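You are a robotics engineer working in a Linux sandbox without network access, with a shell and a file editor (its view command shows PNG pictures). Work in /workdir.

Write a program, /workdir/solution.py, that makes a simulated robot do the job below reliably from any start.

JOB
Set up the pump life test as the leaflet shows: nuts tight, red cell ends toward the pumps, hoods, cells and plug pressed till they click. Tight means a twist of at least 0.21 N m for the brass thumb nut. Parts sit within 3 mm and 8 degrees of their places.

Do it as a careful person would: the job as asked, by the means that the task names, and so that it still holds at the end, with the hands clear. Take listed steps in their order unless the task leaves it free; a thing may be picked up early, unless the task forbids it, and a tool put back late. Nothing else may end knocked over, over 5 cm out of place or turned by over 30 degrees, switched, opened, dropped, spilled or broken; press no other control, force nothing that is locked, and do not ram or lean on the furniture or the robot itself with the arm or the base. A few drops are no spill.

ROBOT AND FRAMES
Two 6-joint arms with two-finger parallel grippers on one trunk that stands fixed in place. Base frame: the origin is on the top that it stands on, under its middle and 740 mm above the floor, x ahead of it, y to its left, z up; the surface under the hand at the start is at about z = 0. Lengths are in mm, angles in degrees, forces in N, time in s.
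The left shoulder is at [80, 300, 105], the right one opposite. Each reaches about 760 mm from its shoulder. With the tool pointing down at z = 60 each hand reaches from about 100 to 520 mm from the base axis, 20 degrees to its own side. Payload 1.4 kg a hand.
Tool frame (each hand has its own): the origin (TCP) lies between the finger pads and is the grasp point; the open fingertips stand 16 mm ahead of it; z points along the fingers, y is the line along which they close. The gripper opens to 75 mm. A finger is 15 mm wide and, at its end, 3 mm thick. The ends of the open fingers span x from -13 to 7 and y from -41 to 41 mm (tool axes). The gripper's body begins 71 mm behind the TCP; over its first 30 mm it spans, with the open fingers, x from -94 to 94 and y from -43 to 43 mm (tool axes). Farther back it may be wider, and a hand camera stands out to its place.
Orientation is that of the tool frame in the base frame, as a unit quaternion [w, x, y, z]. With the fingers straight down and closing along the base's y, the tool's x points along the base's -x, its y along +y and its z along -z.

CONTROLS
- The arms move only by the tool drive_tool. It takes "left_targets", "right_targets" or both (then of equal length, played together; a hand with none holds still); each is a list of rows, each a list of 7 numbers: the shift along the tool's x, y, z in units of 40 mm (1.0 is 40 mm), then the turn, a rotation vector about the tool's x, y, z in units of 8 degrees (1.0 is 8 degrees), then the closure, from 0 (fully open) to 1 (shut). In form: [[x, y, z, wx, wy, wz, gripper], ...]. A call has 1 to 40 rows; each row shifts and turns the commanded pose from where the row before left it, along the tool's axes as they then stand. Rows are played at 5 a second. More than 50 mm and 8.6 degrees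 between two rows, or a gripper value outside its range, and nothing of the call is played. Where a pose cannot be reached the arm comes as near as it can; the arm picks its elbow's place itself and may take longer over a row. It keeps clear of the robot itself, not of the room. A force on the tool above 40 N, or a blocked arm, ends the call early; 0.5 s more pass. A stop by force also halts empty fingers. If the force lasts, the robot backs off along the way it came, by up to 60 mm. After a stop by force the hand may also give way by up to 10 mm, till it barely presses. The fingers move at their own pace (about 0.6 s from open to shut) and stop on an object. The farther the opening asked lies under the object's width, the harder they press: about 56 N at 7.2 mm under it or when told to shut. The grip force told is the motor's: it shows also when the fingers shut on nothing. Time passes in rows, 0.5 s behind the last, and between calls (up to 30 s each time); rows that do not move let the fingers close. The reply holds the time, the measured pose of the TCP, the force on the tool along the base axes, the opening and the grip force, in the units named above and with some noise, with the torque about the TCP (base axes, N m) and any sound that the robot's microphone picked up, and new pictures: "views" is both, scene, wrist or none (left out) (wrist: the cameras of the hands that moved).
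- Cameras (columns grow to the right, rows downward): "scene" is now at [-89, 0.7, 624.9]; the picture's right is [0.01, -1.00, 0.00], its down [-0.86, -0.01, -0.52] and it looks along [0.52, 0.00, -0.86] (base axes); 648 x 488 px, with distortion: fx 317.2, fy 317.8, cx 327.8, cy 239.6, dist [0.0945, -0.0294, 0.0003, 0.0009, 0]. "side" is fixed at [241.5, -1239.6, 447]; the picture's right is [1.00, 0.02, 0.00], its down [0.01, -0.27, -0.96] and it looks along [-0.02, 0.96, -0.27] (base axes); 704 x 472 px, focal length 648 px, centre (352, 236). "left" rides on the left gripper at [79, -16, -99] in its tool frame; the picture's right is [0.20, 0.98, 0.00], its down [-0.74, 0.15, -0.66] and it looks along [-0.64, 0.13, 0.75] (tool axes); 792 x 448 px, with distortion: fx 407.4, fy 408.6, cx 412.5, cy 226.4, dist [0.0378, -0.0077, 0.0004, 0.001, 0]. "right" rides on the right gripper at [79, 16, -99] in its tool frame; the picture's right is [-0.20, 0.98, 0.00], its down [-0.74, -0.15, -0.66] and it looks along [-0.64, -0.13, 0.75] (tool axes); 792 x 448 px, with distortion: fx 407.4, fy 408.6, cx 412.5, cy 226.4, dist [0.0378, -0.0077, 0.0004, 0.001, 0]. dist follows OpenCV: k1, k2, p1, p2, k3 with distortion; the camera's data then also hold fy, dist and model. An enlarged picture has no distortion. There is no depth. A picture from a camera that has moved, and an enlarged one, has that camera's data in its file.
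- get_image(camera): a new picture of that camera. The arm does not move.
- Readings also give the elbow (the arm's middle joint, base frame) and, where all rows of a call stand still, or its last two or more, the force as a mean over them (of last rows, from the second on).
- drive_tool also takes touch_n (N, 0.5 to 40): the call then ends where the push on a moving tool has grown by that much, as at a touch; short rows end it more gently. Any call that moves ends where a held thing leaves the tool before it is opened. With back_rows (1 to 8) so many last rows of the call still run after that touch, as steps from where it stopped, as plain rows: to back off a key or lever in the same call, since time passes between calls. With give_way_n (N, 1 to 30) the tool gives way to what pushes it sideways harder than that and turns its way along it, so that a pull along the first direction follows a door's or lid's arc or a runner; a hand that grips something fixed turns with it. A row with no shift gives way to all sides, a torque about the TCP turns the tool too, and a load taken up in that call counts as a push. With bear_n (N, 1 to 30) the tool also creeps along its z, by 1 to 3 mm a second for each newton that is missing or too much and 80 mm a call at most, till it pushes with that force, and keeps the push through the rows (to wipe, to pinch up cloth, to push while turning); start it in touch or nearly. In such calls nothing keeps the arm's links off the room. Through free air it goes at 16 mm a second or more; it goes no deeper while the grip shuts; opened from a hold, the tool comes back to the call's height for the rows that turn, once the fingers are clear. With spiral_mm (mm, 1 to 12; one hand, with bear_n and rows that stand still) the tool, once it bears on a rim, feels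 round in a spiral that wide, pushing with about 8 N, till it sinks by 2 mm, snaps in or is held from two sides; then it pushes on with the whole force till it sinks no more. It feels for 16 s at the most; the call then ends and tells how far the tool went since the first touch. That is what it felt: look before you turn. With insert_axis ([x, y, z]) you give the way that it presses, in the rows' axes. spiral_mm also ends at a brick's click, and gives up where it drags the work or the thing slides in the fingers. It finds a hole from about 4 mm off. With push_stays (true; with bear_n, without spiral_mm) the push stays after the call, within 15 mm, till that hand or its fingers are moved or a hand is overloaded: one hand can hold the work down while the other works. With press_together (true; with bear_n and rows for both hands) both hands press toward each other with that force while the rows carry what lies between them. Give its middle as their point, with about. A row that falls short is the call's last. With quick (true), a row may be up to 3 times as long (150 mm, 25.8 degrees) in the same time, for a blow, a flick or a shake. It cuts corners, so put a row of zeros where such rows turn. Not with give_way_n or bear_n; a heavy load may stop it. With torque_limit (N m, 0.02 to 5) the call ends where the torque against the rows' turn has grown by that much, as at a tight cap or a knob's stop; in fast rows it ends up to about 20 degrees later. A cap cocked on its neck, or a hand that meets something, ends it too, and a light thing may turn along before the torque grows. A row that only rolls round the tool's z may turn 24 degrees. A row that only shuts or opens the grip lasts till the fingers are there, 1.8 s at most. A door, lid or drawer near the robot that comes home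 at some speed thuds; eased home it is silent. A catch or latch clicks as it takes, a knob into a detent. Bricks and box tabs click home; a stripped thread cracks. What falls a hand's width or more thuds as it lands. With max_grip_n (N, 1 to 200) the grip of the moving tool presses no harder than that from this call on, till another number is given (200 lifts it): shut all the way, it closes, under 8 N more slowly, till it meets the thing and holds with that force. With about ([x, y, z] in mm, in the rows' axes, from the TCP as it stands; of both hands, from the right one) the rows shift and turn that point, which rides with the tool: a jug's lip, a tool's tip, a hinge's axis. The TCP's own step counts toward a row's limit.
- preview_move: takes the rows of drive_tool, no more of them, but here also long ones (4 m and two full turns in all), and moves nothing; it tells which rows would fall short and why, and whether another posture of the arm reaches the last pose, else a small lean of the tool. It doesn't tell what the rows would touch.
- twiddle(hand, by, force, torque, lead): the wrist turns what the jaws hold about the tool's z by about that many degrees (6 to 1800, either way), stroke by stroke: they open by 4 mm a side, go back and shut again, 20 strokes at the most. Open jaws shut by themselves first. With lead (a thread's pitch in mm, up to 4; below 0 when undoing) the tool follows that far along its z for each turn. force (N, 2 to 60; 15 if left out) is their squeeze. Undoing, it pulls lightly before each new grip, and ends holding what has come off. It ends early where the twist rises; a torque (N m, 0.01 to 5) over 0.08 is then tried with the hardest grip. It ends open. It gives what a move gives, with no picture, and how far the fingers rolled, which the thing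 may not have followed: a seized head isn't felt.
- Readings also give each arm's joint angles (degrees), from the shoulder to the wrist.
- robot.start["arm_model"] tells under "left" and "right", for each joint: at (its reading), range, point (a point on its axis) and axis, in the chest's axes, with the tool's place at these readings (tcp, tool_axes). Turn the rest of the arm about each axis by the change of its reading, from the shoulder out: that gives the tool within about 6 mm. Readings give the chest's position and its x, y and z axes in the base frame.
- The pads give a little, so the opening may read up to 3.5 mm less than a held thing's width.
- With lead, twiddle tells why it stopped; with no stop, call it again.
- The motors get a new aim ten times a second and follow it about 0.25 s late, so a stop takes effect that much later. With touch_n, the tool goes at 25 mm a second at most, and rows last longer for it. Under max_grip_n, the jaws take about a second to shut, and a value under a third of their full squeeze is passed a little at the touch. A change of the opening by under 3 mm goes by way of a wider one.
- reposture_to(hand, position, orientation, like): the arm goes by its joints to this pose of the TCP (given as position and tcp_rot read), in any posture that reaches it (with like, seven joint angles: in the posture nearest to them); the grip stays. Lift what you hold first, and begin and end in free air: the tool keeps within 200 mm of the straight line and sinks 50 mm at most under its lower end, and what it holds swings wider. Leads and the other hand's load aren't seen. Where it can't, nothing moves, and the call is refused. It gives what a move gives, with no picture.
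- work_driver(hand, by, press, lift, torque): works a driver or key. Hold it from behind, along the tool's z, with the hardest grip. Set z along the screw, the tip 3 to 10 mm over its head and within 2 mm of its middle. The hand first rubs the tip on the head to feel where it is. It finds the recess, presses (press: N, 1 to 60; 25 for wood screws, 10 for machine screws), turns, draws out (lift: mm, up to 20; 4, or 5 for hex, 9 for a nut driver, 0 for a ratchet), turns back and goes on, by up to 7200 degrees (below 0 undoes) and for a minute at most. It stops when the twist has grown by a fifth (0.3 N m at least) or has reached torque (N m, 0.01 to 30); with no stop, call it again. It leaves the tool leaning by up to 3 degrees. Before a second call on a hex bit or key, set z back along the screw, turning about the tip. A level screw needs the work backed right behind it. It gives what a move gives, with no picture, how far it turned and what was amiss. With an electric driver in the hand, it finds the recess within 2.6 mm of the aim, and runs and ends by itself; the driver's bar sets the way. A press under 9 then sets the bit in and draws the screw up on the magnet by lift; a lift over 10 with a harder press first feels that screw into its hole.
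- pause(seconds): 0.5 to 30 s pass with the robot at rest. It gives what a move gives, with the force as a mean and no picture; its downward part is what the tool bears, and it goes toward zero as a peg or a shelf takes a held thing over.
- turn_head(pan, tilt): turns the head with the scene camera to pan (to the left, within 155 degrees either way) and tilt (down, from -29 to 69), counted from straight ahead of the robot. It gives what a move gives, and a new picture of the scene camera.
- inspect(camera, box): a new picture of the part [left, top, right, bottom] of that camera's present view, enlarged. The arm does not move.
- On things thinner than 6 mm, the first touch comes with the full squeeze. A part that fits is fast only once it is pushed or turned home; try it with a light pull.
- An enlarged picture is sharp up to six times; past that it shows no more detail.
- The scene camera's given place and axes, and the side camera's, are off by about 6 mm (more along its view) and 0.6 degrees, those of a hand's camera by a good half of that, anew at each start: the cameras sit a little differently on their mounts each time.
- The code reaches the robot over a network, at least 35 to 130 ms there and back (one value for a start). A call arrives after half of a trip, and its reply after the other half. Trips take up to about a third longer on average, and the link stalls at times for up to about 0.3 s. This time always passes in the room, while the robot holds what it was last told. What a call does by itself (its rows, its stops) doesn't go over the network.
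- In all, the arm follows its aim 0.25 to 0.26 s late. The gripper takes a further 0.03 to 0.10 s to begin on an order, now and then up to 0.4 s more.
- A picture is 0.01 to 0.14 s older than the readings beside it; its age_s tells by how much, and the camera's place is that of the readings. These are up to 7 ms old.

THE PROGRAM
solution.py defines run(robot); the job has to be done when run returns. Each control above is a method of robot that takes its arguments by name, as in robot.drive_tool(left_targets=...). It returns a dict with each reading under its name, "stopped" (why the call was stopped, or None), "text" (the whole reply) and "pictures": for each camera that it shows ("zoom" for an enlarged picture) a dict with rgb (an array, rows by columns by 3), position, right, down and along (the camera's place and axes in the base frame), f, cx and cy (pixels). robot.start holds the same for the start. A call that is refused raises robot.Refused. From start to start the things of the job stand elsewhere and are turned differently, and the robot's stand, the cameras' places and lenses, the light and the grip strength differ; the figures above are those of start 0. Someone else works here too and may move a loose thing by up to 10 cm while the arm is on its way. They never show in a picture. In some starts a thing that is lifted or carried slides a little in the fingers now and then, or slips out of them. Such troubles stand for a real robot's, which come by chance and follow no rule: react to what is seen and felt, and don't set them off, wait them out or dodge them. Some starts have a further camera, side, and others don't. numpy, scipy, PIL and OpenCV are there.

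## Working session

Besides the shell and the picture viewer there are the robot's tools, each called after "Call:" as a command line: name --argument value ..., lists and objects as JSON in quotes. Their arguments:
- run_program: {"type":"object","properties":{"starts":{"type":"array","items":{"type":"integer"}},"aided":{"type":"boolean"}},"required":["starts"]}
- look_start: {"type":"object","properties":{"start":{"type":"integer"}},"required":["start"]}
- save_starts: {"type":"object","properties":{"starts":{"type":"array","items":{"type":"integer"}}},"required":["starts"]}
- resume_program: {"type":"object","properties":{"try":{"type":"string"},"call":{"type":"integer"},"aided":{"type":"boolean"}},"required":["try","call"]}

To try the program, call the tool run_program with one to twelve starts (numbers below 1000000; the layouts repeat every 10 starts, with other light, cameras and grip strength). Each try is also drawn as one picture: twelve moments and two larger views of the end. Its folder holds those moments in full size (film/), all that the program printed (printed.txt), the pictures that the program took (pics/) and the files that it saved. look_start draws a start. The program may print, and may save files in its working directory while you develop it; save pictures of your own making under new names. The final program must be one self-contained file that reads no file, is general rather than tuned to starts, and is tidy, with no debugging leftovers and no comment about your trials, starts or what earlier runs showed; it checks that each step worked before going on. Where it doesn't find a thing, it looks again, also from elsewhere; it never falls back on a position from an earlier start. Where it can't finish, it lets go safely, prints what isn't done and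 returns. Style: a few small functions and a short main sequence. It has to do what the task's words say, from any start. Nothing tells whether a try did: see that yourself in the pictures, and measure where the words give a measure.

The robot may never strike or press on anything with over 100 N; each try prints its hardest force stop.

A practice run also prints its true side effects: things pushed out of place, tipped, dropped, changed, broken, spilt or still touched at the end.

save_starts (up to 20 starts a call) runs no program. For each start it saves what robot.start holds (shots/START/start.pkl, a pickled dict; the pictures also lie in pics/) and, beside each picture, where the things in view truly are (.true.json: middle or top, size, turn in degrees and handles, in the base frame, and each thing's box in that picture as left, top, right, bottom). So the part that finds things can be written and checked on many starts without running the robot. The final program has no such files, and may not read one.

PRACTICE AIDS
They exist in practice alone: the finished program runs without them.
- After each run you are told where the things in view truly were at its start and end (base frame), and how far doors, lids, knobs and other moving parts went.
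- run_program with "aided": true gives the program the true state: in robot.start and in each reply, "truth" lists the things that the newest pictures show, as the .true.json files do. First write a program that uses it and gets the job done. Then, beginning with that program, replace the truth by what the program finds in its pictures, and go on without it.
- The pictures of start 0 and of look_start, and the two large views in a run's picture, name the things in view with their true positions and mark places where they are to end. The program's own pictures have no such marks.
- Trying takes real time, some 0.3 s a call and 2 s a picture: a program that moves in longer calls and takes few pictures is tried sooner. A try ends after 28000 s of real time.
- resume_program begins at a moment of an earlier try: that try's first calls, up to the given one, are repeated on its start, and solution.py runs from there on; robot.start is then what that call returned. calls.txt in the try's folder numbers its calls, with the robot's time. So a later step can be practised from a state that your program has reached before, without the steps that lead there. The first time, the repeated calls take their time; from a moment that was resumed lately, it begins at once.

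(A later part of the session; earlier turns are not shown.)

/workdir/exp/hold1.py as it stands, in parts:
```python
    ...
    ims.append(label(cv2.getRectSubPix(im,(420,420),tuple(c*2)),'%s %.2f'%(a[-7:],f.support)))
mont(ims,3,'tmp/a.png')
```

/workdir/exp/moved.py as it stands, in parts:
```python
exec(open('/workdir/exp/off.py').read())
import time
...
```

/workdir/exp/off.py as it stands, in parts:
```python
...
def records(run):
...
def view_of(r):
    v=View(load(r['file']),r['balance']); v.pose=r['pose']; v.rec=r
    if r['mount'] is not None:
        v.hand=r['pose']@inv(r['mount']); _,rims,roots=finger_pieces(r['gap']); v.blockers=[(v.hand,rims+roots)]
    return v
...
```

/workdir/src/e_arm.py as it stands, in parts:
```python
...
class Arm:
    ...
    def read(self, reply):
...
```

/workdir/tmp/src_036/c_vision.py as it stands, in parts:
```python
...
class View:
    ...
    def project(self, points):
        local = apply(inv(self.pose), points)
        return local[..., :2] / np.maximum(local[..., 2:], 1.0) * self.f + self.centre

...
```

View /workdir/runs/042_start281/film.png

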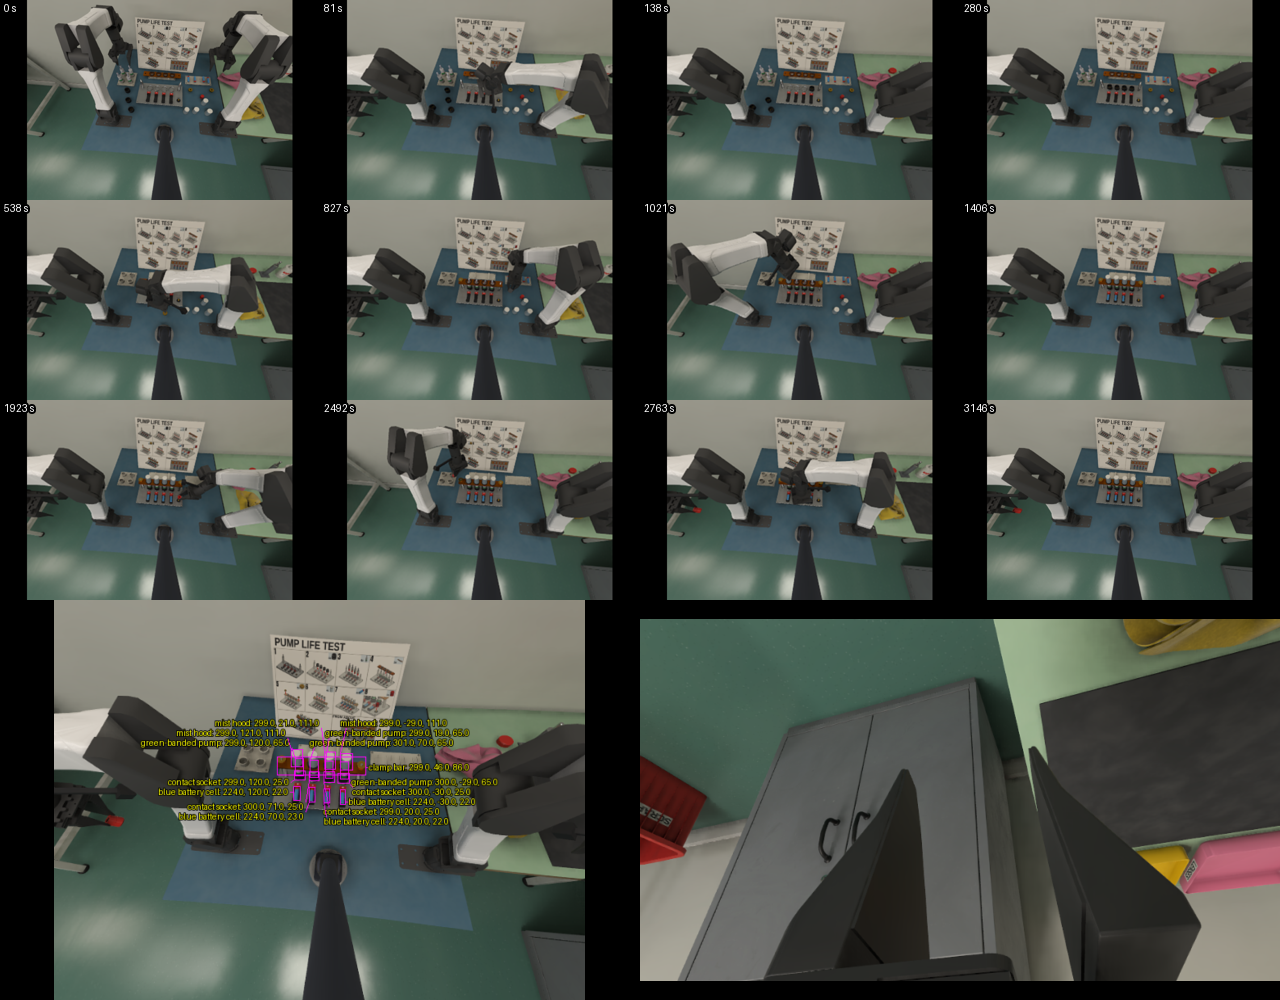

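```bash
cd /workdir && sed -n '1030,1046p;1130,1320p' runs/042_start281/log.txt | grep -v -E "swing|settle|may" | cut -c1-190 | head -190; cat src/c_vision.py
```

```text
[1048 1513s 2147r] MOVE plug right True 0.75 [ 259.78 -233.17    0.  ] [217.48 -79.85  14.6 ] lean 22.0
[1049 1513s 2147r] travel [ 17.93 -21.48  50.14 -48.89  -1.27  -7.3 ] rows 16 spare [ 1.   30.   13.79]
[1052 1520s 2151r] refind plug 1.0 65.0 moved [ 0.22  0.07  0.    0.    0.   -0.54] z 0.24
[1054 1523s 2153r] glide [ -0.34  -0.26 -24.95] miss [-0.29  0.33  0.75  0.21 -0.27  0.43]
[1055 1525s 2155r] gripped plug 20.9 33.5 [ 0.28 -0.39  0.06 -0.22  0.19 -0.29]
[1056 1526s 2156r] glide [ 0.  0. 18.] miss [-0.1  -0.16  0.02  0.02 -0.05  0.  ]
[1057 1526s 2156r] travel [ 51.58  -8.56  38.48 -50.37   4.69   6.89] rows 12 spare [ 0.55  8.49 10.31]
[1058 1530s 2159r] FAILED a part slipped out of the fingers ['fit_all', 'carry_out', 'seat', 'insert', 'line_up', 'reach', 'travel', 'move']
[1059 1531s 2160r]    REPLY {'stopped': 'stopped in row 1 (right hand): the held thing left the tool; the commanded pose is now the measured one', 'stopped in row 1 (right hand)': 'the held 
[1059 1531s 2160r] FAILED withdraw the right arm was stopped: stopped in row 1 (right hand): the held thing left the tool; the commanded pose is now the measured one
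[1060 1531s 2161r] travel [-95. -20.  15.  -8.   0.   0.] rows 24 spare [ 1.   14.08 30.  ]
[1078 1551s 2200r] travel [ 51.2    2.88  14.97 -16.48   1.94 -39.08] rows 12 spare [ 0.75 11.58 26.79]
[1081 1567s 2205r] drift 0.64 827.5 [-0.55 -0.11 -0.16 -0.04 -0.11  0.02]
[1081 1567s 2208r] stray 1.0 35.0 [246.87 -80.61  19.71] [-0.91 -0.42  0.01]
[1082 1567s 2211r] travel [ 46.37   7.21   5.81 -11.6    1.89 -53.54] rows 5 spare [ 1.   26.79 29.53]
[1085 1573s 2214r] drift 0.71 935.72 [ 0.95 -0.44  0.02  0.2   0.22 -0.01]
[1086 1573s 2214r] travel [ 48.23   9.47   7.71 -15.8    1.91  -0.4 ] rows 9 spare [ 1.   29.53 18.49]
[1089 1576s 2218r] drift 0.62 678.96 [ 0.2  -1.24  1.62 -0.19  0.42 -0.01]
[1090 1576s 2219r] travel [ 49.87   4.9    8.34 -11.85   1.93  52.96] rows 11 spare [ 0.72 18.49 19.29]
[1093 1580s 2223r] drift 0.68 551.82 [ 0.53 -0.73 -0.14  0.06  0.13 -0.06]
[1093 1580s 2223r] examine 0.95 38.0 [257.99 -75.73  19.98] [-0.9  -0.44 -0.04] [ 0.24 -0.16  0.37 -6.63 -6.11  0.99]
[1093 1580s 2223r] examine 0.96 43.0 [256.26 -75.41  21.83] [-0.9  -0.43 -0.03] [-1.73  0.32  1.85 -2.24 -0.62 -0.79]
[1093 1580s 2223r] examine 0.8 33.0 [255.92 -75.17  22.92] [-0.91 -0.42 -0.03] [-0.34  0.24  1.09  1.48  0.48 -0.26]
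[1093 1580s 2223r] examine 0.46 11.0 [245.55 -79.16  10.37] [-0.01  0.11  0.99] [ 0.51  1.07 -0.14 -6.33 -0.45  0.25]
[1093 1580s 2223r] examine 0.81 30.0 [243.89 -79.08  10.43] [ 0.21 -0.08  0.97] [-1.16  1.15 -0.07  4.17 12.41 -2.25]
[1093 1580s 2223r] examine 0.39 11.0 [244.14 -78.96  10.56] [ 0.18 -0.09  0.98] [ 0.25  0.13  0.13  0.59 -1.66 -1.31]
[1093 1580s 2223r] examine 0.47 22.69 [245.1  -77.25  33.45] [ 0.08 -0.3  -0.95] [  0.06   2.99  -1.06 -17.66  -4.3    2.78]
[1093 1580s 2223r] examine 0.57 33.37 [247.17 -81.93  34.66] [-0.22  0.08 -0.97] [ 2.12 -1.7   0.16  3.99 13.22 -7.39]
[1093 1580s 2223r] examine 0.3 13.04 [248.11 -81.18  32.25] [-0.2   0.1  -0.98] [ 0.94  0.75 -2.42  1.89 -2.02  4.66]
[1093 1580s 2223r] examine 0.95 38.0 [257.9  -75.89  20.6 ] [-0.9  -0.44 -0.07] [ 1.98 -0.72 -1.91  2.36 -3.64  1.03]
[1093 1580s 2223r] examine 0.96 43.0 [256.08 -75.72  22.92] [-0.91 -0.41 -0.07] [-1.82  0.17  2.32 -5.75 -2.57 -1.84]
[1093 1580s 2223r] examine 0.9 36.0 [256.19 -75.32  23.45] [-0.91 -0.41 -0.07] [ 0.11  0.41  0.53 -0.5  -0.21 -0.62]
[1093 1580s 2223r] examine 0.95 39.0 [255.61 -74.84  24.7 ] [-0.88 -0.46 -0.11] [  3.68  -4.43   2.2   17.2    6.42 -26.01]
[1093 1580s 2223r] examine 0.89 40.0 [255.87 -75.42  23.31] [-0.9  -0.44 -0.09] [ 0.26 -0.59 -1.39 -1.58  0.72 -1.93]
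[1093 1580s 2223r] examine 0.88 35.0 [256.03 -75.05  23.58] [-0.9  -0.43 -0.08] [ 0.16  0.38  0.27  0.02  0.42 -0.59]
[1093 1580s 2224r] examine 0.37 18.74 [245.11 -68.79  22.11] [ 0.29 -0.93  0.24] [ -0.99  -0.51  -0.4  -14.22  -0.54  22.08]
[1093 1580s 2224r] examine 0.4 17.41 [247.93 -70.72  23.08] [ 0.18 -0.98 -0.  ] [ 1.83 -2.44  0.57  0.28 -0.65 15.55]
[1093 1580s 2224r] examine 0.4 14.79 [246.78 -70.8   20.93] [ 0.14 -0.99 -0.08] [ 0.68 -2.52 -1.58  4.62  0.43 13.4 ]
[1093 1580s 2224r] examine 0.54 27.0 [243.01 -69.23  23.83] [ 0.39 -0.87  0.29] [  3.02   0.12   1.32 -14.86  -7.82  -0.75]
[1093 1580s 2224r] examine 0.22 10.0 [242.92 -69.28  23.67] [ 0.39 -0.87  0.29] [-0.08 -0.05 -0.16 -0.19  0.2   0.06]
[1093 1580s 2224r] examine 0.32 13.0 [240.97 -68.88  27.28] [ 0.39 -0.87  0.29] [-2.04  0.35  3.45  0.51 -1.45  0.29]
[1093 1580s 2224r] examine 0.3 16.0 [237.21 -68.92  22.3 ] [ 0.81 -0.59 -0.06] [ 1.99  4.42 -0.2   1.98  2.91 -1.16]
[1093 1580s 2224r] examine 0.3 17.0 [238.95 -68.84  24.38] [ 0.8  -0.53 -0.29] [ 3.73  4.5   1.88 12.74 11.88  1.15]
[1093 1580s 2224r] examine 0.24 10.0 [236.6  -72.38  23.7 ] [ 0.87 -0.47  0.14] [ 1.38  0.96  1.19 -4.45 -6.43  6.8 ]
[1093 1580s 2224r] examine 0.79 41.81 [236.98 -84.51  21.82] [ 0.93  0.34 -0.16] [ 3.89 -5.33 -0.69 -7.64  8.24 25.4 ]
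[1093 1580s 2224r] examine 0.75 43.57 [235.81 -84.14  23.6 ] [ 0.92  0.35 -0.16] [-1.17  0.36  1.78 -0.64 -0.14  0.91]
[1093 1580s 2224r] examine 0.37 19.0 [235.27 -84.47  24.42] [ 0.92  0.36 -0.15] [-0.54 -0.32  0.82  0.33 -0.74  0.46]
[1093 1580s 2224r] examine 0.83 39.0 [237.02 -84.7   21.9 ] [ 0.92  0.35 -0.16] [ 2.85  0.59 -0.6  -0.52 10.07 -4.46]
[1093 1580s 2224r] examine 0.83 48.14 [235.81 -84.37  23.85] [ 0.91  0.37 -0.16] [-1.2   0.33  1.95  2.46  0.98  0.72]
[1093 1580s 2224r] examine 0.35 17.91 [235.43 -84.54  24.53] [ 0.91  0.37 -0.15] [-0.38 -0.17  0.68  0.24 -0.56  0.36]
[1093 1580s 2224r] examine 0.87 39.0 [238.55 -85.35  19.09] [ 0.92  0.37 -0.14] [  0.4    4.7   -3.41  -4.69   6.97 -33.2 ]
[1093 1580s 2224r] examine 0.86 50.0 [235.96 -84.55  23.35] [ 0.91  0.39 -0.14] [-2.6   0.8   4.25  3.1   1.26  0.74]
[1093 1580s 2224r] examine 0.53 26.82 [235.49 -84.68  24.11] [ 0.91  0.4  -0.12] [-0.47 -0.13  0.76 -2.82 -2.78  1.18]
[1093 1580s 2224r] examine 0.28 11.0 [244.72 -93.2   23.36] [0.22 0.97 0.12] [ 0.73 -1.01  0.85  7.11 -0.44 -7.6 ]
[1093 1580s 2224r] examine 0.32 18.0 [247.37 -94.4   23.88] [ 0.19  0.98 -0.11] [ 3.38 -2.21  1.38 -6.22 -0.89 -5.75]
[1093 1580s 2224r] examine 0.33 16.1 [248.27 -94.23  21.53] [ 0.    1.   -0.03] [ 4.28 -2.04 -0.98 -1.56 -0.12  4.84]
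[1093 1580s 2224r] examine 0.45 18.0 [254.78 -92.38  25.08] [-0.42  0.91 -0.04] [ 4.67 -1.27  2.58 -2.2  -1.14 -0.15]
[1093 1580s 2224r] examine 0.45 24.83 [252.31 -89.4   24.63] [-0.4   0.91  0.09] [ 2.2   1.72  2.12  4.8   2.1  -1.39]
[1093 1580s 2224r] examine 0.43 22.0 [247.53 -89.48  23.32] [-0.38  0.91  0.19] [-2.58  1.64  0.81  9.91  4.39 -2.23]
[1093 1580s 2224r] examine 0.41 17.0 [254.93 -84.06  21.35] [-0.65  0.76 -0.03] [  0.06   3.07  -1.15  -0.86  -1.58 -14.45]
[1093 1580s 2224r] examine 0.36 16.0 [254.5  -85.04  22.76] [-0.65  0.74  0.15] [ -0.37   2.08   0.25   5.09   7.1  -13.7 ]
[1093 1580s 2224r] examine 0.16 8.0 [255.33 -87.36  21.82] [-0.84  0.55 -0.  ] [ 0.46 -0.23 -0.68  0.17 -0.4   1.77]
[1093 1580s 2225r] examine 0.85 34.0 [257.1  -76.77  19.67] [-0.92 -0.37  0.1 ] [ 0.1   4.52 -2.83 -5.86  4.73 27.03]
[1093 1580s 2225r] examine 0.96 43.0 [255.91 -76.    21.78] [-0.92 -0.4   0.03] [-1.19  0.77  2.1   0.79 -3.79  1.87]
[1093 1580s 2225r] examine 0.71 29.0 [255.68 -75.77  22.58] [-0.92 -0.4   0.03] [-0.23  0.23  0.8  -0.11 -0.16  0.03]
[1093 1580s 2225r] EXAMINED plug 3 True [245.26 -80.18  22.58] [-0.91 -0.41 -0.07] True
[1094 1580s 2226r] travel [-95. -20.  15.  -8.   0.   0.] rows 28 spare [ 0.89 19.29 30.  ]
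[1097 1590s 2234r] MOVE plug right False 7.65 [256.19 -75.32  23.45] [ 167.16 -256.25    2.27] lean -48.15
[1098 1590s 2234r] travel [ 58.72 -20.64  56.45 -74.94 -22.71 -26.77] rows 22 spare [ 1.   30.   14.81]
[1101 1599s 2241r] refind plug 0.82 38.7 moved [-0.21 -0.7  -0.59 -0.21  0.47  0.09] z 22.86
[1103 1601s 2244r] glide [  0.27  -1.85 -25.14] miss [ 1.9   0.78  0.17  0.18 -0.15 -0.1 ]
[1105 1605s 2249r] gripped plug 20.9 33.4 [-0.4  -0.4  -0.11 -0.34  0.08  0.07]
[1106 1607s 2250r] glide [ 0.  0. 18.] miss [-0.28 -1.03 -0.13 -0.42  0.22  0.03]
[1107 1607s 2251r] travel [ -6.23  12.61  39.04 -15.38  15.09 -19.75] rows 20 spare [ 0.35 14.74  8.  ]
[1110 1614s 2262r] drift 0.0 0 [0. 0. 0. 0. 0. 0.]
[1110 1614s 2262r] hold plug 0 [ 0.81  0.35 -0.02 -1.04  3.29] [ 0.79  0.56  0.04 -1.47  3.09] [ 0.95  2.04 -0.09  0.65 10.02]
[1110 1614s 2262r] line up [-0.93 -0.43 -1.11 -1.89 -2.86  0.05]
[1111 1615s 2263r] glide [-1.88  0.2  -1.05] miss [-0.38 -0.44 -0.   -0.25  0.06  0.45]
[1113 1617s 2267r] drift 0.0 0 [0. 0. 0. 0. 0. 0.]
[1113 1617s 2267r] hold plug 0 [0.83 0.55 0.05 0.03 1.44] [ 0.83  0.56  0.07 -0.3   0.94] [0.97 1.85 0.01 1.65 7.03]
[1113 1617s 2267r] line up [ 0.74 -0.64 -0.45 -0.74 -1.37  0.31]
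[1114 1618s 2268r] glide [ 0.29 -0.39 -0.43] miss [ 1.09 -0.31 -0.62 -0.38 -0.1   0.33]
[1116 1620s 2273r] drift 0.0 0 [0. 0. 0. 0. 0. 0.]
[1116 1620s 2273r] hold plug 0 [ 0.9   0.82 -0.04  0.89  3.33] [ 0.9   0.65 -0.08  0.82  2.86] [ 0.97  1.43 -0.05  1.63  5.94]
[1116 1620s 2273r] line up [ 2.02 -0.69 -0.1  -1.72 -2.97  0.28]
[1117 1622s 2274r] glide [ 1.03 -0.11 -0.04] miss [-0.51 -0.82 -0.62 -0.39  0.01 -0.06]
[1119 1626s 2280r] glide [  0.28  -0.18 -18.61] miss [ 1.66 -0.43 -2.22 -0.08 -0.24  0.03]
[1120 1627s 2282r] push 5 [-0.75  0.22  1.26  0.04 -0.06  0.01] [-0.1  0.3  5.8] clicks 1
[1120 1627s 2282r] PRESSED plug True 5 [-0.73  0.24  1.26  0.04 -0.06  0.01]
[1123 1631s 2285r] glide [ 1.16 -0.18 24.18] miss [-0.01 -0.21  0.42 -0.1   0.1  -0.01]
[1124 1631s 2286r] travel [-95. -20.  15.  -8.   0.   0.] rows 13 spare [ 1.   10.39 30.  ]
[1129 1637s 2292r] parts [('plug', 168, -258)]
[1130 1637s 2293r] travel [-62.3   44.25 -46.67 -11.9  -28.18 -70.16] rows 35 spare [ 1.   30.   16.59]
[1133 1646s 2301r] drift 0.0 0 [0. 0. 0. 0. 0. 0.]
[1134 1646s 2302r] travel [-80.53  18.15  -5.39 -43.52   0.97   0.82] rows 10 spare [ 1.   16.59 30.  ]
[1137 1650s 2306r] drift 0.0 0 [0. 0. 0. 0. 0. 0.]
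[1138 1650s 2307r] travel [-73.18  38.7  -27.65 -37.31 -16.04 -30.78] rows 6 spare [ 4. 30. 30.]
[1141 1653s 2310r] drift 0.0 0 [0. 0. 0. 0. 0. 0.]
[1141 1653s 2311r] examine 1.0 33.0 [ 166.84 -258.16   -0.15] [-0.01 -0.01  1.  ] [-1.06 -0.51 -0.15  0.41 -0.55 -0.32]
[1141 1653s 2311r] examine 1.0 33.0 [ 168.19 -256.56    1.46] [-0.01 -0.01  1.  ] [ 1.35  1.6   1.61  0.31  0.   -0.48]
[1141 1653s 2311r] examine 0.51 23.0 [ 166.41 -252.11    4.56] [-0.01 -0.01  1.  ] [-1.78  4.45  3.1  -0.09 -0.18  0.81]
[1141 1653s 2311r] examine 1.0 33.0 [ 169.18 -254.84    1.9 ] [-0.04 -0.06  1.  ] [ 2.93 -2.6  -2.66  3.36 -2.42 -2.83]
[1141 1653s 2311r] examine 1.0 33.0 [ 168.19 -256.23    1.48] [-0.01 -0.03  1.  ] [-0.99 -1.38 -0.41 -1.55  1.57  2.36]
[1141 1653s 2311r] examine 0.84 38.0 [ 166.17 -251.74    4.93] [-0.01 -0.03  1.  ] [-2.02  4.48  3.45 -0.16 -0.17  7.  ]
[1141 1653s 2311r] examine 1.0 43.0 [ 169.63 -254.08   24.65] [-0.03 -0.05 -1.  ] [ 3.38 -1.83 -3.91 -3.14  1.46 -3.42]
[1141 1653s 2311r] examine 1.0 43.0 [ 168.16 -256.03   23.64] [-0.01 -0.05 -1.  ] [-1.47 -1.96 -1.01  0.37 -0.89  2.44]
[1141 1653s 2311r] examine 0.78 45.0 [ 166.09 -251.55   26.69] [-0.01 -0.05 -1.  ] [-2.07  4.48  3.05  0.07  0.02  5.54]
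[1141 1653s 2311r] examine 0.7 30.0 [ 177.17 -244.65   14.52] [-0.61 -0.79  0.05] [ 1.89 -0.32 -2.04 -2.36  1.33 11.21]
[1141 1653s 2311r] examine 0.23 10.0 [ 177.81 -243.79   15.35] [-0.61 -0.79  0.04] [ 0.64  0.86  0.83  0.27 -0.26  0.2 ]
[1141 1653s 2311r] examine 0.07 4.07 [ 175.63 -246.55   12.73] [-0.61 -0.79  0.08] [-1.53 -1.89 -1.79 -2.43  0.03 -0.06]
[1141 1653s 2311r] examine 0.7 30.0 [ 176.29 -244.66   14.03] [-0.57 -0.82  0.06] [  6.19  -3.78  -2.53  -3.27   1.43 -16.  ]
[1141 1653s 2311r] examine 0.26 11.0 [ 177.55 -242.98   15.54] [-0.57 -0.82  0.05] [ 1.26  1.67  1.52  0.31 -0.71  0.18]
[1141 1653s 2311r] examine 0.11 6.08 [ 174.93 -246.4    12.46] [-0.57 -0.82  0.1 ] [-1.37 -1.74 -1.56 -2.52  0.51 -0.09]
[1141 1653s 2311r] examine 0.32 14.0 [ 163.85 -240.19   17.04] [ 0.27 -0.96  0.01] [-0.06  0.29  0.49 -0.21 -0.88  4.51]
[1141 1653s 2311r] examine 0.67 30.0 [ 163.23 -241.14   15.86] [ 0.3  -0.95  0.04] [-0.68 -0.66 -0.69 -2.88  1.17  5.97]
[1141 1653s 2311r] examine 0.18 11.0 [ 161.75 -237.02   19.11] [ 0.3  -0.95 -0.  ] [-1.48  4.12  3.25  2.33  1.76  0.08]
[1141 1653s 2311r] examine 0.46 19.0 [ 163.66 -244.82   11.67] [ 0.77 -0.64 -0.01] [ 5.32 -1.59 -4.89  0.36  0.44  8.82]
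[1141 1653s 2311r] examine 0.61 27.0 [ 162.95 -241.5    15.79] [ 0.32 -0.95  0.04] [  4.62   1.73  -0.76  -3.41   1.87 -22.73]
[1141 1653s 2311r] examine 0.16 10.0 [ 161.48 -237.12   18.94] [ 0.31 -0.95  0.01] [-1.47  4.38  3.15  0.15  4.24 -0.63]
[1141 1653s 2311r] examine 0.46 15.25 [ 157.38 -246.91   11.47] [ 0.95 -0.32 -0.02] [ 2.49  1.48 -5.09 -1.6   1.46 -0.19]
[1141 1653s 2311r] examine 0.32 14.0 [ 152.31 -250.44   18.25] [ 0.93 -0.35 -0.05] [-2.58 -2.05  1.7   1.08  2.59 -1.87]
[1141 1653s 2311r] examine 0.42 23.0 [ 156.24 -247.51   12.79] [ 0.97 -0.26  0.  ] [ 1.35  0.89 -3.76 -3.61  0.89  3.71]
[1141 1653s 2311r] examine 0.27 9.0 [ 159.64 -259.5    16.02] [ 1.    0.04 -0.08] [ 5.16 -4.91 -0.53 -0.13  4.75 -9.16]
[1141 1653s 2311r] examine 0.49 20.0 [ 155.81 -252.14   12.81] [0.97 0.24 0.  ] [ 1.33  2.46 -3.74  1.12  0.16  2.64]
[1141 1653s 2311r] examine 0.38 17.0 [ 151.09 -252.34   12.97] [0.98 0.18 0.01] [-3.39  2.25 -3.58 -4.38 -1.55 -0.79]
[1141 1653s 2311r] examine 0.97 31.0 [ 162.01 -263.92   14.71] [ 0.62  0.77 -0.14] [ 4.77 -3.76 -1.84 -7.57  3.53 10.06]
[1141 1653s 2311r] examine 0.24 8.0 [ 164.35 -260.93   16.49] [ 0.62  0.78 -0.07] [ 2.34  2.99  1.77  2.82 -2.62  0.09]
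[1141 1653s 2311r] examine 0.16 7.07 [ 162.17 -263.71   15.28] [ 0.62  0.77 -0.15] [ 0.16  0.2   0.57 -1.04 -0.53  0.04]
[1141 1653s 2311r] examine 0.97 31.0 [ 162.81 -263.61   15.1 ] [ 0.59  0.8  -0.13] [  0.41   0.    -1.45  -6.66   2.99 -17.79]
[1141 1653s 2311r] examine 0.24 8.02 [ 164.67 -261.18   16.71] [ 0.59  0.8  -0.1 ] [ 1.86  2.43  1.61  1.28 -1.22 -0.04]
[1141 1653s 2311r] examine 0.37 16.0 [ 158.08 -270.15   13.12] [ 0.56  0.77 -0.32] [-4.73 -6.54 -1.98 -9.53  6.13  0.89]
[1141 1653s 2312r] examine 0.36 12.0 [ 168.47 -263.21   15.6 ] [-0.23  0.97  0.03] [-0.12  0.81 -0.95  1.97  0.22  2.14]
[1141 1653s 2312r] examine 0.94 31.0 [ 170.34 -263.96   15.99] [-0.3   0.95 -0.09] [ 1.74  0.06 -0.56 -4.6  -3.72  6.34]
[1141 1653s 2312r] examine 0.2 9.0 [ 168.99 -260.07   17.84] [-0.3   0.95 -0.03] [-1.34  3.89  1.85  4.41 -1.57  0.38]
[1141 1653s 2312r] examine 0.42 14.0 [ 179.24 -262.73   11.37] [-0.72  0.68 -0.15] [ 5.07 -1.46 -5.19 -6.57 -5.75  5.2 ]
[1141 1653s 2312r] examine 0.88 29.0 [ 170.52 -263.89   15.96] [-0.32  0.94 -0.09] [ -3.65  -2.62  -0.6   -1.57  -7.46 -22.38]
[1141 1653s 2312r] examine 0.2 9.0 [ 167.53 -255.9    20.44] [-0.31  0.95 -0.01] [-3.    7.99  4.48  6.04 -4.38 -0.42]
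[1141 1653s 2312r] examine 0.49 20.0 [ 181.34 -256.09   12.76] [-0.84  0.55 -0.01] [  3.72   0.01  -3.79   0.3   -0.52 -14.47]
[1141 1653s 2312r] examine 0.41 14.0 [ 180.09 -254.11   15.19] [-0.89  0.45 -0.03] [ 2.47  1.99 -1.36 -1.3  -1.14 -7.94]
[1141 1653s 2312r] examine 0.41 18.0 [ 179.24 -254.57   12.72] [-0.96  0.28 -0.01] [ 1.62  1.53 -3.83 -0.83 -0.46  2.65]
[1141 1653s 2312r] examine 0.35 15.0 [ 184.7  -255.78   17.17] [-1.   -0.05 -0.02] [ 6.68 -5.88  0.61  0.03 -1.22 -8.61]
[1141 1653s 2312r] examine 0.47 19.09 [ 176.33 -247.92   11.84] [-0.94 -0.34 -0.02] [-1.7   1.98 -4.72  0.73 -0.89  8.79]
[1141 1653s 2312r] examine 0.41 23.05 [ 176.85 -249.09   14.44] [-0.99  0.13  0.01] [ -1.17   0.81  -2.12  -4.93   0.66 -18.63]
[1141 1653s 2312r] EXAMINED plug 3 True [ 166.03 -252.13   14.71] [-0.01 -0.05 -1.  ] True
[1142 1653s 2315r] travel [ 95. -20.  15.  -8.   0.   0.] rows 35 spare [ 4. 30. 30.]
[1145 1666s 2324r] MOVE plug right False 6.23 [ 166.09 -251.55   26.69] [ 304.83 -200.87   13.18] lean 33.24
[1146 1666s 2325r] travel [ 54.27   8.45  40.94 -15.34 -14.97  24.52] rows 28 spare [ 1.   30.    7.76]
[1149 1677s 2333r] refind plug 0.81 57.66 moved [ 0.53 -4.91 -0.34  0.8  -0.61  0.32] z 26.35
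[1150 1677s 2334r] travel [ 53.6    6.64  42.35 -16.21 -15.52  25.37] rows 3 spare [1.   7.38 7.49]
[1153 1680s 2337r] refind plug 0.84 59.61 moved [ 0.67 -0.44 -0.39  0.79 -0.42 -0.16] z 25.96
[1155 1683s 2339r] glide [  0.42   0.57 -24.31] miss [ 0.42  0.84 -0.09  0.24 -0.23 -0.32]
[1157 1687s 2343r] gripped plug 20.9 38.4 [ 0.31 -0.44  0.67 -0.03  0.03  0.26]
[1158 1688s 2345r] glide [ 0.  0. 18.] miss [ 0.64  1.25 -0.47 -0.08  0.06  0.14]
[1159 1688s 2347r] travel [ 17.14 -23.57  63.51 -82.63  10.22   8.72] rows 18 spare [ 1.   10.59  7.97]
[1162 1696s 2356r] drift 0.35 142.5 [0. 0. 0. 0. 0. 0.]
[1162 1696s 2356r] hold plug 0 [ 0.55 -1.02  0.12  1.12 -3.13] [ 0.53 -0.98  0.11  1.03 -2.97] [ 0.65 -2.07 -0.1   2.83 -3.79]
[1162 1696s 2356r] line up [-1.69 -0.85 -0.88 -1.58  3.14  0.71]
[1163 1697s 2357r] glide [-1.54 -0.74 -1.03] miss [ 1.9   1.46  2.42  0.13 -0.12  0.25]
[1165 1699s 2361r] drift 0.32 125.58 [0. 0. 0. 0. 0. 0.]
[1165 1699s 2361r] hold plug 0 [ 0.62 -0.54 -0.06  1.08 -1.25] [ 0.65 -0.61 -0.08  1.18 -1.31] [ 0.69 -1.26 -0.26  2.25 -1.8 ]
[1165 1699s 2361r] line up [ 0.63  0.11  2.24 -0.44  0.89  0.38]
[1166 1701s 2364r] glide [  0.67   0.15 -15.78] miss [-0.58  0.07 -4.15 -0.14  0.53  0.16]
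[1167 1703s 2366r] push 5 [ 0.31 -0.43  3.17 -0.   -0.46 -0.16] [-2.1 -0.1  6.1] clicks 1
[1168 1704s 2368r] push 9 [ 0.14 -0.96  2.48 -0.18 -0.34 -0.23] [-1.2 -0.2 10.1] clicks 1
[1169 1705s 2369r] push 4 [ 0.78 -0.1   3.11  0.17 -0.51  0.08] [-2.4  0.5  4.8] clicks 1
[1169 1705s 2369r] PRESSED plug True 9 [ 0.81 -0.1   3.1   0.17 -0.51  0.08]
[1172 1709s 2373r] glide [-0.53 -0.07 24.51] miss [ 0.09 -0.04 -0.51 -0.2   0.04 -0.1 ]
[1173 1709s 2373r] travel [-95. -20.  15.  -8.   0.   0.] rows 19 spare [ 1.   13.04 30.  ]
[1178 1715s 2380r] parts []
[1179 1715s 2381r] travel [ 50.68   5.44  13.44 -17.51   1.93 -28.16] rows 19 spare [ 1.  30.  15.8]
[1182 1721s 2385r] drift 0.65 805.61 [-0.81 -0.37 -0.01 -0.09 -0.11  0.  ]
[1183 1721s 2385r] travel [ 52.9    5.57  13.26 -17.49   1.95  -0.38] rows 7 spare [ 1.   15.8  12.85]
[1186 1725s 2389r] drift 0.58 562.71 [-1.63 -2.81  3.27 -0.22  0.42 -0.04]
[1187 1725s 2389r] travel [ 55.55   7.3   15.85 -21.85   1.97  26.97] rows 7 spare [ 0.75 12.85 11.58]
[1190 1728s 2392r] drift 0.59 496.94 [ 0.07 -0.7  -0.34  0.06 -0.08 -0.11]
[1190 1728s 2392r] examine 0.0 0.0 [217.48 -79.85  14.6 ] [-0. -0.  1.] [ 0.  0.  0.  0. -0. -0.]
[1190 1728s 2392r] examine 0.0 0.0 [217.48 -79.86  14.6 ] [ 0. -0.  1.] [ 0. -0. -0.  0.  0. -0.]
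[1190 1728s 2392r] examine 0.0 0.0 [217.48 -79.86  14.6 ] [ 0. -0.  1.] [ 0. -0. -0.  0.  0. -0.]
[1190 1728s 2392r] examine 0.0 0.0 [218.93 -83.55  20.03] [ 0.01 -0.36  0.93] [ 1.45 -3.7   0.43  1.07  0.45  0.11]
[1190 1728s 2392r] examine 0.0 0.0 [217.48 -79.85  19.6 ] [-0.   -0.34  0.94] [ 0.  0.  0.  0. -0. -0.]
[1190 1728s 2392r] examine 0.04 1.73 [220.25 -83.83  16.45] [ 0.02 -0.38  0.92] [ 2.77 -3.97 -3.15  2.43  1.41  0.12]
# ---------------------------------------------------------------- outline fitting

class View:
    """A picture without distortion and colour cast, and its camera's pose."""

    def __init__(self, picture, balance=1.0):
        self.f = picture["f"]
        self.centre = np.array([picture["cx"], picture["cy"]]) - 0.5
        rgb = (np.asarray(picture["rgb"]) * balance).astype(np.float32)
        self.size = np.array(rgb.shape[1::-1])
        self.valid = np.ones(rgb.shape[:2], np.uint8)
        if picture.get("dist") is not None:
            ideal = np.array([[self.f, 0, self.centre[0]], [0, self.f, self.centre[1]], [0, 0, 1]])
            lens = ideal.copy()
            lens[1, 1] = picture.get("fy", self.f)
            maps = cv2.initUndistortRectifyMap(lens, np.array(picture["dist"], float), None, ideal,
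                                               rgb.shape[1::-1], cv2.CV_32FC1)
            rgb = cv2.remap(rgb, *maps, cv2.INTER_CUBIC, borderMode=cv2.BORDER_REPLICATE)
            self.valid = cv2.remap(self.valid, *maps, cv2.INTER_NEAREST)
        self.valid = cv2.erode(self.valid, np.ones((7, 7), np.uint8), borderValue=0)
        self.rgb = cv2.GaussianBlur(rgb, (0, 0), 0.7)
        axes = np.array([picture["right"], picture["down"], picture["along"]]).T
        self.stated = pose(picture["position"], Rotation.from_matrix(axes).as_matrix())
        self.pose = self.stated
        self.blockers = []

    def project(self, points):
        local = apply(inv(self.pose), points)
        return local[..., :2] / np.maximum(local[..., 2:], 1.0) * self.f + self.centre

    def ray(self, pixels):
        flat = (np.asarray(pixels, float) - self.centre) / self.f
        return np.concatenate([flat, np.ones_like(flat[..., :1])], -1) @ self.pose[:3, :3].T

    def at_height(self, pixels, height):
        ray = self.ray(pixels)
        return self.pose[:3, 3] + ray * (height - self.pose[2, 3]) / ray[..., 2:]

    def apart(self, first, second):
        """How far a point lies off the line of sight to another."""
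        sight = first - self.pose[:3, 3]
        return norm(np.cross(sight, second - first)) / norm(sight)

    def colours(self, pixels):
        return cv2.remap(self.rgb, pixels.astype(np.float32), None, cv2.INTER_LINEAR,
                         borderMode=cv2.BORDER_REPLICATE)

    def shows(self, pixels):
        columns, rows = np.clip(np.rint(pixels), 0, self.size - 1).astype(int).T
        return self.valid[rows, columns].T > 0


def hidden(eye, points, frame, pieces):
    """Which points lie behind one of the solid pieces of a thing at that pose."""
    start, ends = apply(inv(frame), eye), apply(inv(frame), points)
    rays = ends - start
    lengths = norm(rays, axis=1)
    rays /= lengths[:, None]
    result = np.zeros(len(points), bool)
    for piece in pieces:
        if piece.faces is None:
            continue
        near = np.flatnonzero(norm(np.cross(rays, piece.middle - start), axis=1) < piece.radius)
        slope = rays[near] @ piece.faces[:, :3].T + 1e-12
        meets = -(piece.faces[:, :3] @ start + piece.faces[:, 3] + 0.15) / slope
        enters = np.where(slope < 0, meets, 0).max(1)
        leaves = np.where(slope > 0, meets, np.inf).min(1)
        result[near] |= enters < np.minimum(leaves, lengths[near])
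    return result


def outline(view, frame, pieces, blockers=(), spacing=4.0):
    """Visible points on the pieces' outlines, with outward picture normals and colour cues."""
    rows = [np.zeros((0, 8))]
    for piece in pieces:
        corners = apply(frame, piece.points)
        if piece.cue is None or apply(inv(view.pose), corners)[:, 2].min() < 5:
            continue
        pixels = view.project(corners)
        first = cv2.convexHull(pixels.astype(np.float32), returnPoints=False)[:, 0]
        second = np.roll(first, -1)
        sides = pixels[second] - pixels[first]
        lengths = norm(sides, axis=1) + 1e-9
        ends = np.cumsum(lengths)
        along = np.arange(spacing / 2, ends[-1], max(spacing, ends[-1] / 1500))
        side = np.searchsorted(ends, along)
        share = ((ends[side] - along) / lengths[side])[:, None]
        points = piece.points[first[side]] * share + piece.points[second[side]] * (1 - share)
        normals = (sides[:, ::-1] * [1, -1] / lengths[:, None])[side]
        rows.append(np.c_[points, normals, np.tile(piece.cue, (len(side), 1))])
    rows = np.concatenate(rows)
    rows = rows[view.shows(view.project(apply(frame, rows[:, :3])))]
    points = apply(frame, rows[:, :3])
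    covered = np.zeros(len(rows), bool)
    for place, solids in [(frame, pieces), *view.blockers, *blockers]:
        covered |= hidden(view.pose[:3, 3], points, place, solids)
    rows = rows[~covered]
    return rows[:, :3], rows[:, 3:5], rows[:, 5:]


def best_shift(view, pixels, normals, cues, reach):
    """The shift in the picture, within reach pixels, that lays an outline on the most edges."""
    every = max(1, len(pixels) // 250)
    pixels, normals, cues = pixels[::every], normals[::every], cues[::every]
    stride = max(1.0, reach / 22)
    steps = np.arange(-(reach // stride), reach // stride + 1) * stride
    shifts = np.stack(np.meshgrid(steps, steps), -1).reshape(-1, 2)
    places, across = pixels + shifts[:, None], normals * max(1.5, stride)
    contrast = np.einsum("snc,nc->sn", view.colours(places - across) - view.colours(places + across), cues)
    scores = np.tanh(np.maximum(contrast, 0) / 20).mean(1)
    return shifts[np.argmax(scores * (1 - 0.1 * (norm(shifts, axis=1) / reach) ** 2))]


def nearest_edges(view, pixels, normals, cues, reach):
    """For each outline point the edge along its normal, and how distinct it is, from 0 to 1."""
    steps = np.arange(-reach - 2, reach + 2.1, 0.5)
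    profile = np.einsum("nsc,nc->ns", view.colours(pixels[:, None] + normals[:, None] * steps[:, None]), cues)
    fall = -2 * gaussian_filter1d(profile, 1.2, axis=1, order=1)
    peaks = (fall >= np.roll(fall, 1, 1)) & (fall > np.roll(fall, -1, 1)) & (abs(steps) <= reach)
    merit = np.sqrt(np.maximum(fall, 0)) * peaks * np.exp(-0.5 * (steps / reach) ** 2)
    best = np.clip(merit.argmax(1), 1, len(steps) - 2)
    before, at, after = (fall[np.arange(len(best)), best + k] for k in (-1, 0, 1))
    offset = steps[best] + 0.25 * np.clip((after - before) / (2 * at - before - after + 1e-9), -1, 1)
    distinct = np.clip((at - 1.5) / 6, 0, 1) * (merit.max(1) > 0)
    return pixels + normals * offset[:, None], distinct


class Fit:
    """The pose at which a thing's outline matches the picture.

    spread is how far the guess may be off: six deviations along and about the base axes, or their
    covariance. support is the share of the outline found, certainty the inverse covariance won.
    """

    def __init__(self, view, guess, pieces, spread, reach, blockers=()):
        spread = np.asarray(spread, float)
        self.prior = inv(spread if spread.ndim == 2 else np.diag(spread ** 2))
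        self.view, self.guess, self.pose = view, guess, guess
        self.support, self.count, self.certainty = 0.0, 0, np.zeros((6, 6))
        for stage, width in enumerate((7, 5, 3, 2, 2) if reach > 12 else (4, 3, 2, 2)):
            points, normals, cues = outline(view, self.pose, pieces, blockers)
            if len(points) < 12:
                self.support = 0.0
                return
            pixels = view.project(apply(self.pose, points))
            if stage == 0 and reach:
                pixels = pixels + best_shift(view, pixels, normals, cues, reach)
            self.adjust(points, normals, *nearest_edges(view, pixels, normals, cues, width), width / 4)

    @property
    def merit(self):
        return self.count * self.support ** 2

    def spread(self):
        """The covariance of the pose found, with that of the camera's place and of the range."""
        ray = np.r_[self.pose[:3, 3] - self.view.pose[:3, 3], 0, 0, 0]
        return inv(self.certainty + self.prior) + np.eye(6) * 0.1 + np.outer(ray, ray) * (norm(ray) / 4e4) ** 2

    def adjust(self, points, normals, edges, distinct, tolerance):
        def misses(frame):
            return ((self.view.project(apply(frame, points)) - edges) * normals).sum(1)

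        for slack in (30, 3, 1, 1, 1):
            miss = misses(self.pose)
            slopes = np.stack([misses(nudged(self.pose, step)) - miss for step in np.eye(6) * 0.01], 1) * 100
            weights = distinct / (1 + (miss / (tolerance * slack * 1.5)) ** 2) ** 2
            self.certainty = slopes.T @ (slopes * weights[:, None])
            pull = slopes.T @ (weights * miss) + self.prior @ change_to(self.pose, self.guess)
            self.pose = nudged(self.pose, -np.linalg.solve(self.certainty + self.prior, pull))
        found = (abs(misses(self.pose)) < 1.2) * np.minimum(3 * distinct, 1)
        self.support, self.count = found.mean(), found.sum()
```

```bash
cd /workdir && cat > exp/plug1.py <<'EOF'
exec(open('/workdir/exp/off.py').read())
R={r['call']:r for r in records('runs/042_start281') if r['name']!='zoom'}
tiles=[]
for calls,pt in (((1085,1089,1093),(245,-80,22)),((1133,1137,1141),(167,-256,12)),((1194,1198,1202),(312,-196,10)),((1149,1153,1116),(167,-256,14))):
    for c in calls:
        v=view_of(R[c]); p=v.project(np.array(pt,float))
        t=cv2.resize(cv2.getRectSubPix(np.clip(v.rgb,0,255).astype(np.uint8),(100,100),tuple(map(float,p))),None,fx=2.2,fy=2.2,interpolation=cv2.INTER_CUBIC)
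        cv2.putText(t,str(c),(3,14),0,0.45,(255,255,0)); tiles.append(t)
cv2.imwrite('tmp/a.png',np.vstack([np.hstack(tiles[:6]),np.hstack(tiles[6:])])[...,::-1])
EOF
python3 exp/plug1.py
```

```text
(no output)
```

View /workdir/tmp/a.png

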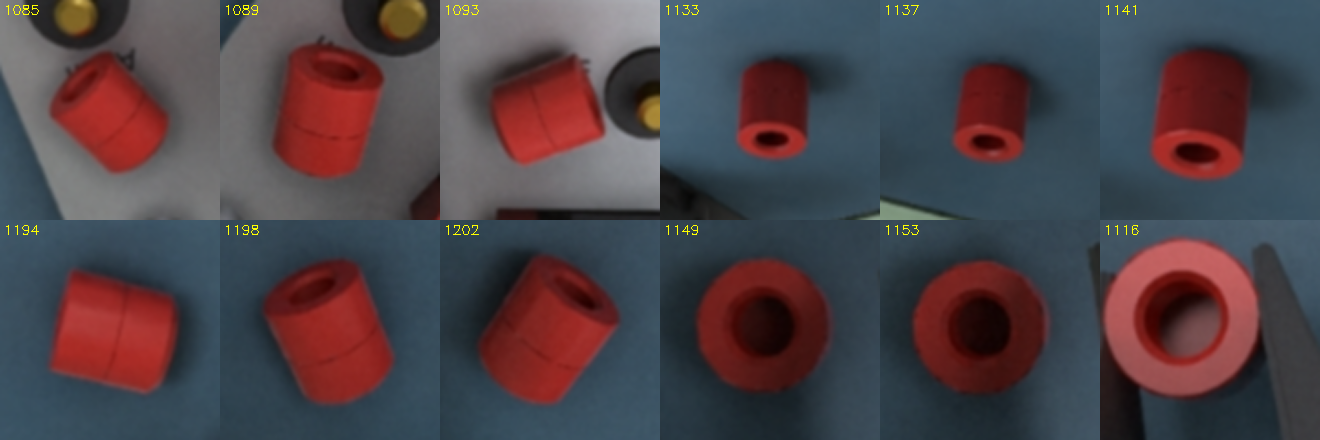

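```bash
cd /workdir && cat exp/exam1.py; grep -H "EXAMINED" runs/0[2-4]*/log.txt | grep "True \[" | awk '{print $5}' | sort | uniq -c; grep -H "EXAMINED plug" runs/0[2-4]*/log.txt | grep "True \[" | cut -c6-140; grep -H -B3 "slipped" runs/0{19,2[2-9],3*,42}*/log.txt | grep -c slipped; for f in runs/0{19,2[3-9],35,42}*/log.txt; do grep -E "MOVE|slipped" $f | grep -B1 slipped | grep MOVE | awk -v f=$f '{print f, $5}'; done | cut -c6- | tr '\n' ';'
```

```text
exec(open('/workdir/exp/off.py').read())
import re,time
np.set_printoptions(precision=2,suppress=True,linewidth=200)
def lying(kind,mid,axis):
    z=np.array(axis,float); z/=norm(z); x=np.cross([0.01,0,1],z); x/=norm(x); A=np.c_[x,np.cross(z,x),z]
    return pose(np.array(mid)-A@kind.bulk.mean(0),A)
kinds=sys.argv[1].split(',')
for run in sys.argv[2:]:
    R=records('runs/'+run); L=open(f'runs/{run}/log.txt').read().splitlines(); done=[]
    for i,l in enumerate(L):
        m=re.match(r'\[(\d+) .*?\] stray \S+ \S+ \[(.*?)\] \[(.*?)\]',l)
        if not m: continue
        c=int(m[1]); mid,ax=np.array(m[2].split(),float),np.array(m[3].split(),float)
        e=next((x for x in L[i+1:] if ' examine ' in x or ' stray ' in x),'')
        if ' examine ' not in e: continue
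        rs=[r for r in R if c<r['call']<=int(e[1:].split()[0])]
        k=next(k for k in KINDS if rs[0]['seats'][k.name]) 
        d=[x for x in L[:i] if ' DROP ' in x][-1].split(); k=K[d[4]]
        if k.name not in kinds or k is CELL: continue
        if sum(n==k.name and norm(mid-p)<25 for n,p in done)>1: continue
        done.append((k.name,mid))
        b=bench_at(rs[0]); vs=[view_of(r) for r in rs]; src=[r for r in R if r['call']<=c][-1]
        ray=np.r_[mid-[-89,0,625],0,0,0]; S=np.diag([3,3,3,6,6,6])**2+np.outer(ray,ray)*(norm(ray)/4e4)**2
        t=time.time(); P=resting_pose(vs,k,lying(k,mid,ax),S,b.trays+b.things())
        if P is not None:
            print(run[-3:],rs[0]['call'],k.name,mid.round(),'->',k.middle(P).round(),P[:3,2],[round(f.support,2).item() for f in follow(vs,k,P,[1]*6,b.trays+b.things())],'%.0fs'%(time.time()-t),flush=True)
        else: print(run[-3:],rs[0]['call'],k.name,mid.round(),'none',flush=True)
      1 cell
     22 hood
      4 nut
      5 plug
      3 socket
042_start281/log.txt:[1093 1580s 2225r] EXAMINED plug 3 True [245.26 -80.18  22.58] [-0.91 -0.41 -0.07] True
042_start281/log.txt:[1141 1653s 2312r] EXAMINED plug 3 True [ 166.03 -252.13   14.71] [-0.01 -0.05 -1.  ] True
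042_start281/log.txt:[1202 1747s 2413r] EXAMINED plug 3 True [ 312.29 -196.14   10.01] [-0.85 -0.52 -0.02] True
042_start281/log.txt:[1369 2012s 2737r] EXAMINED plug 3 True [ 165.44 -249.84   14.72] [-0.01 -0.05 -1.  ] True
042_start281/log.txt:[1425 2100s 2838r] EXAMINED plug 3 True [ 312.5  -195.7     9.86] [-1.   -0.01 -0.03] True
7
035_start1075/log.txt nut;035_start1114/log.txt nut;042_start281/log.txt nut;042_start281/log.txt plug;042_start287/log.txt nut;042_start291/log.txt bar;
```

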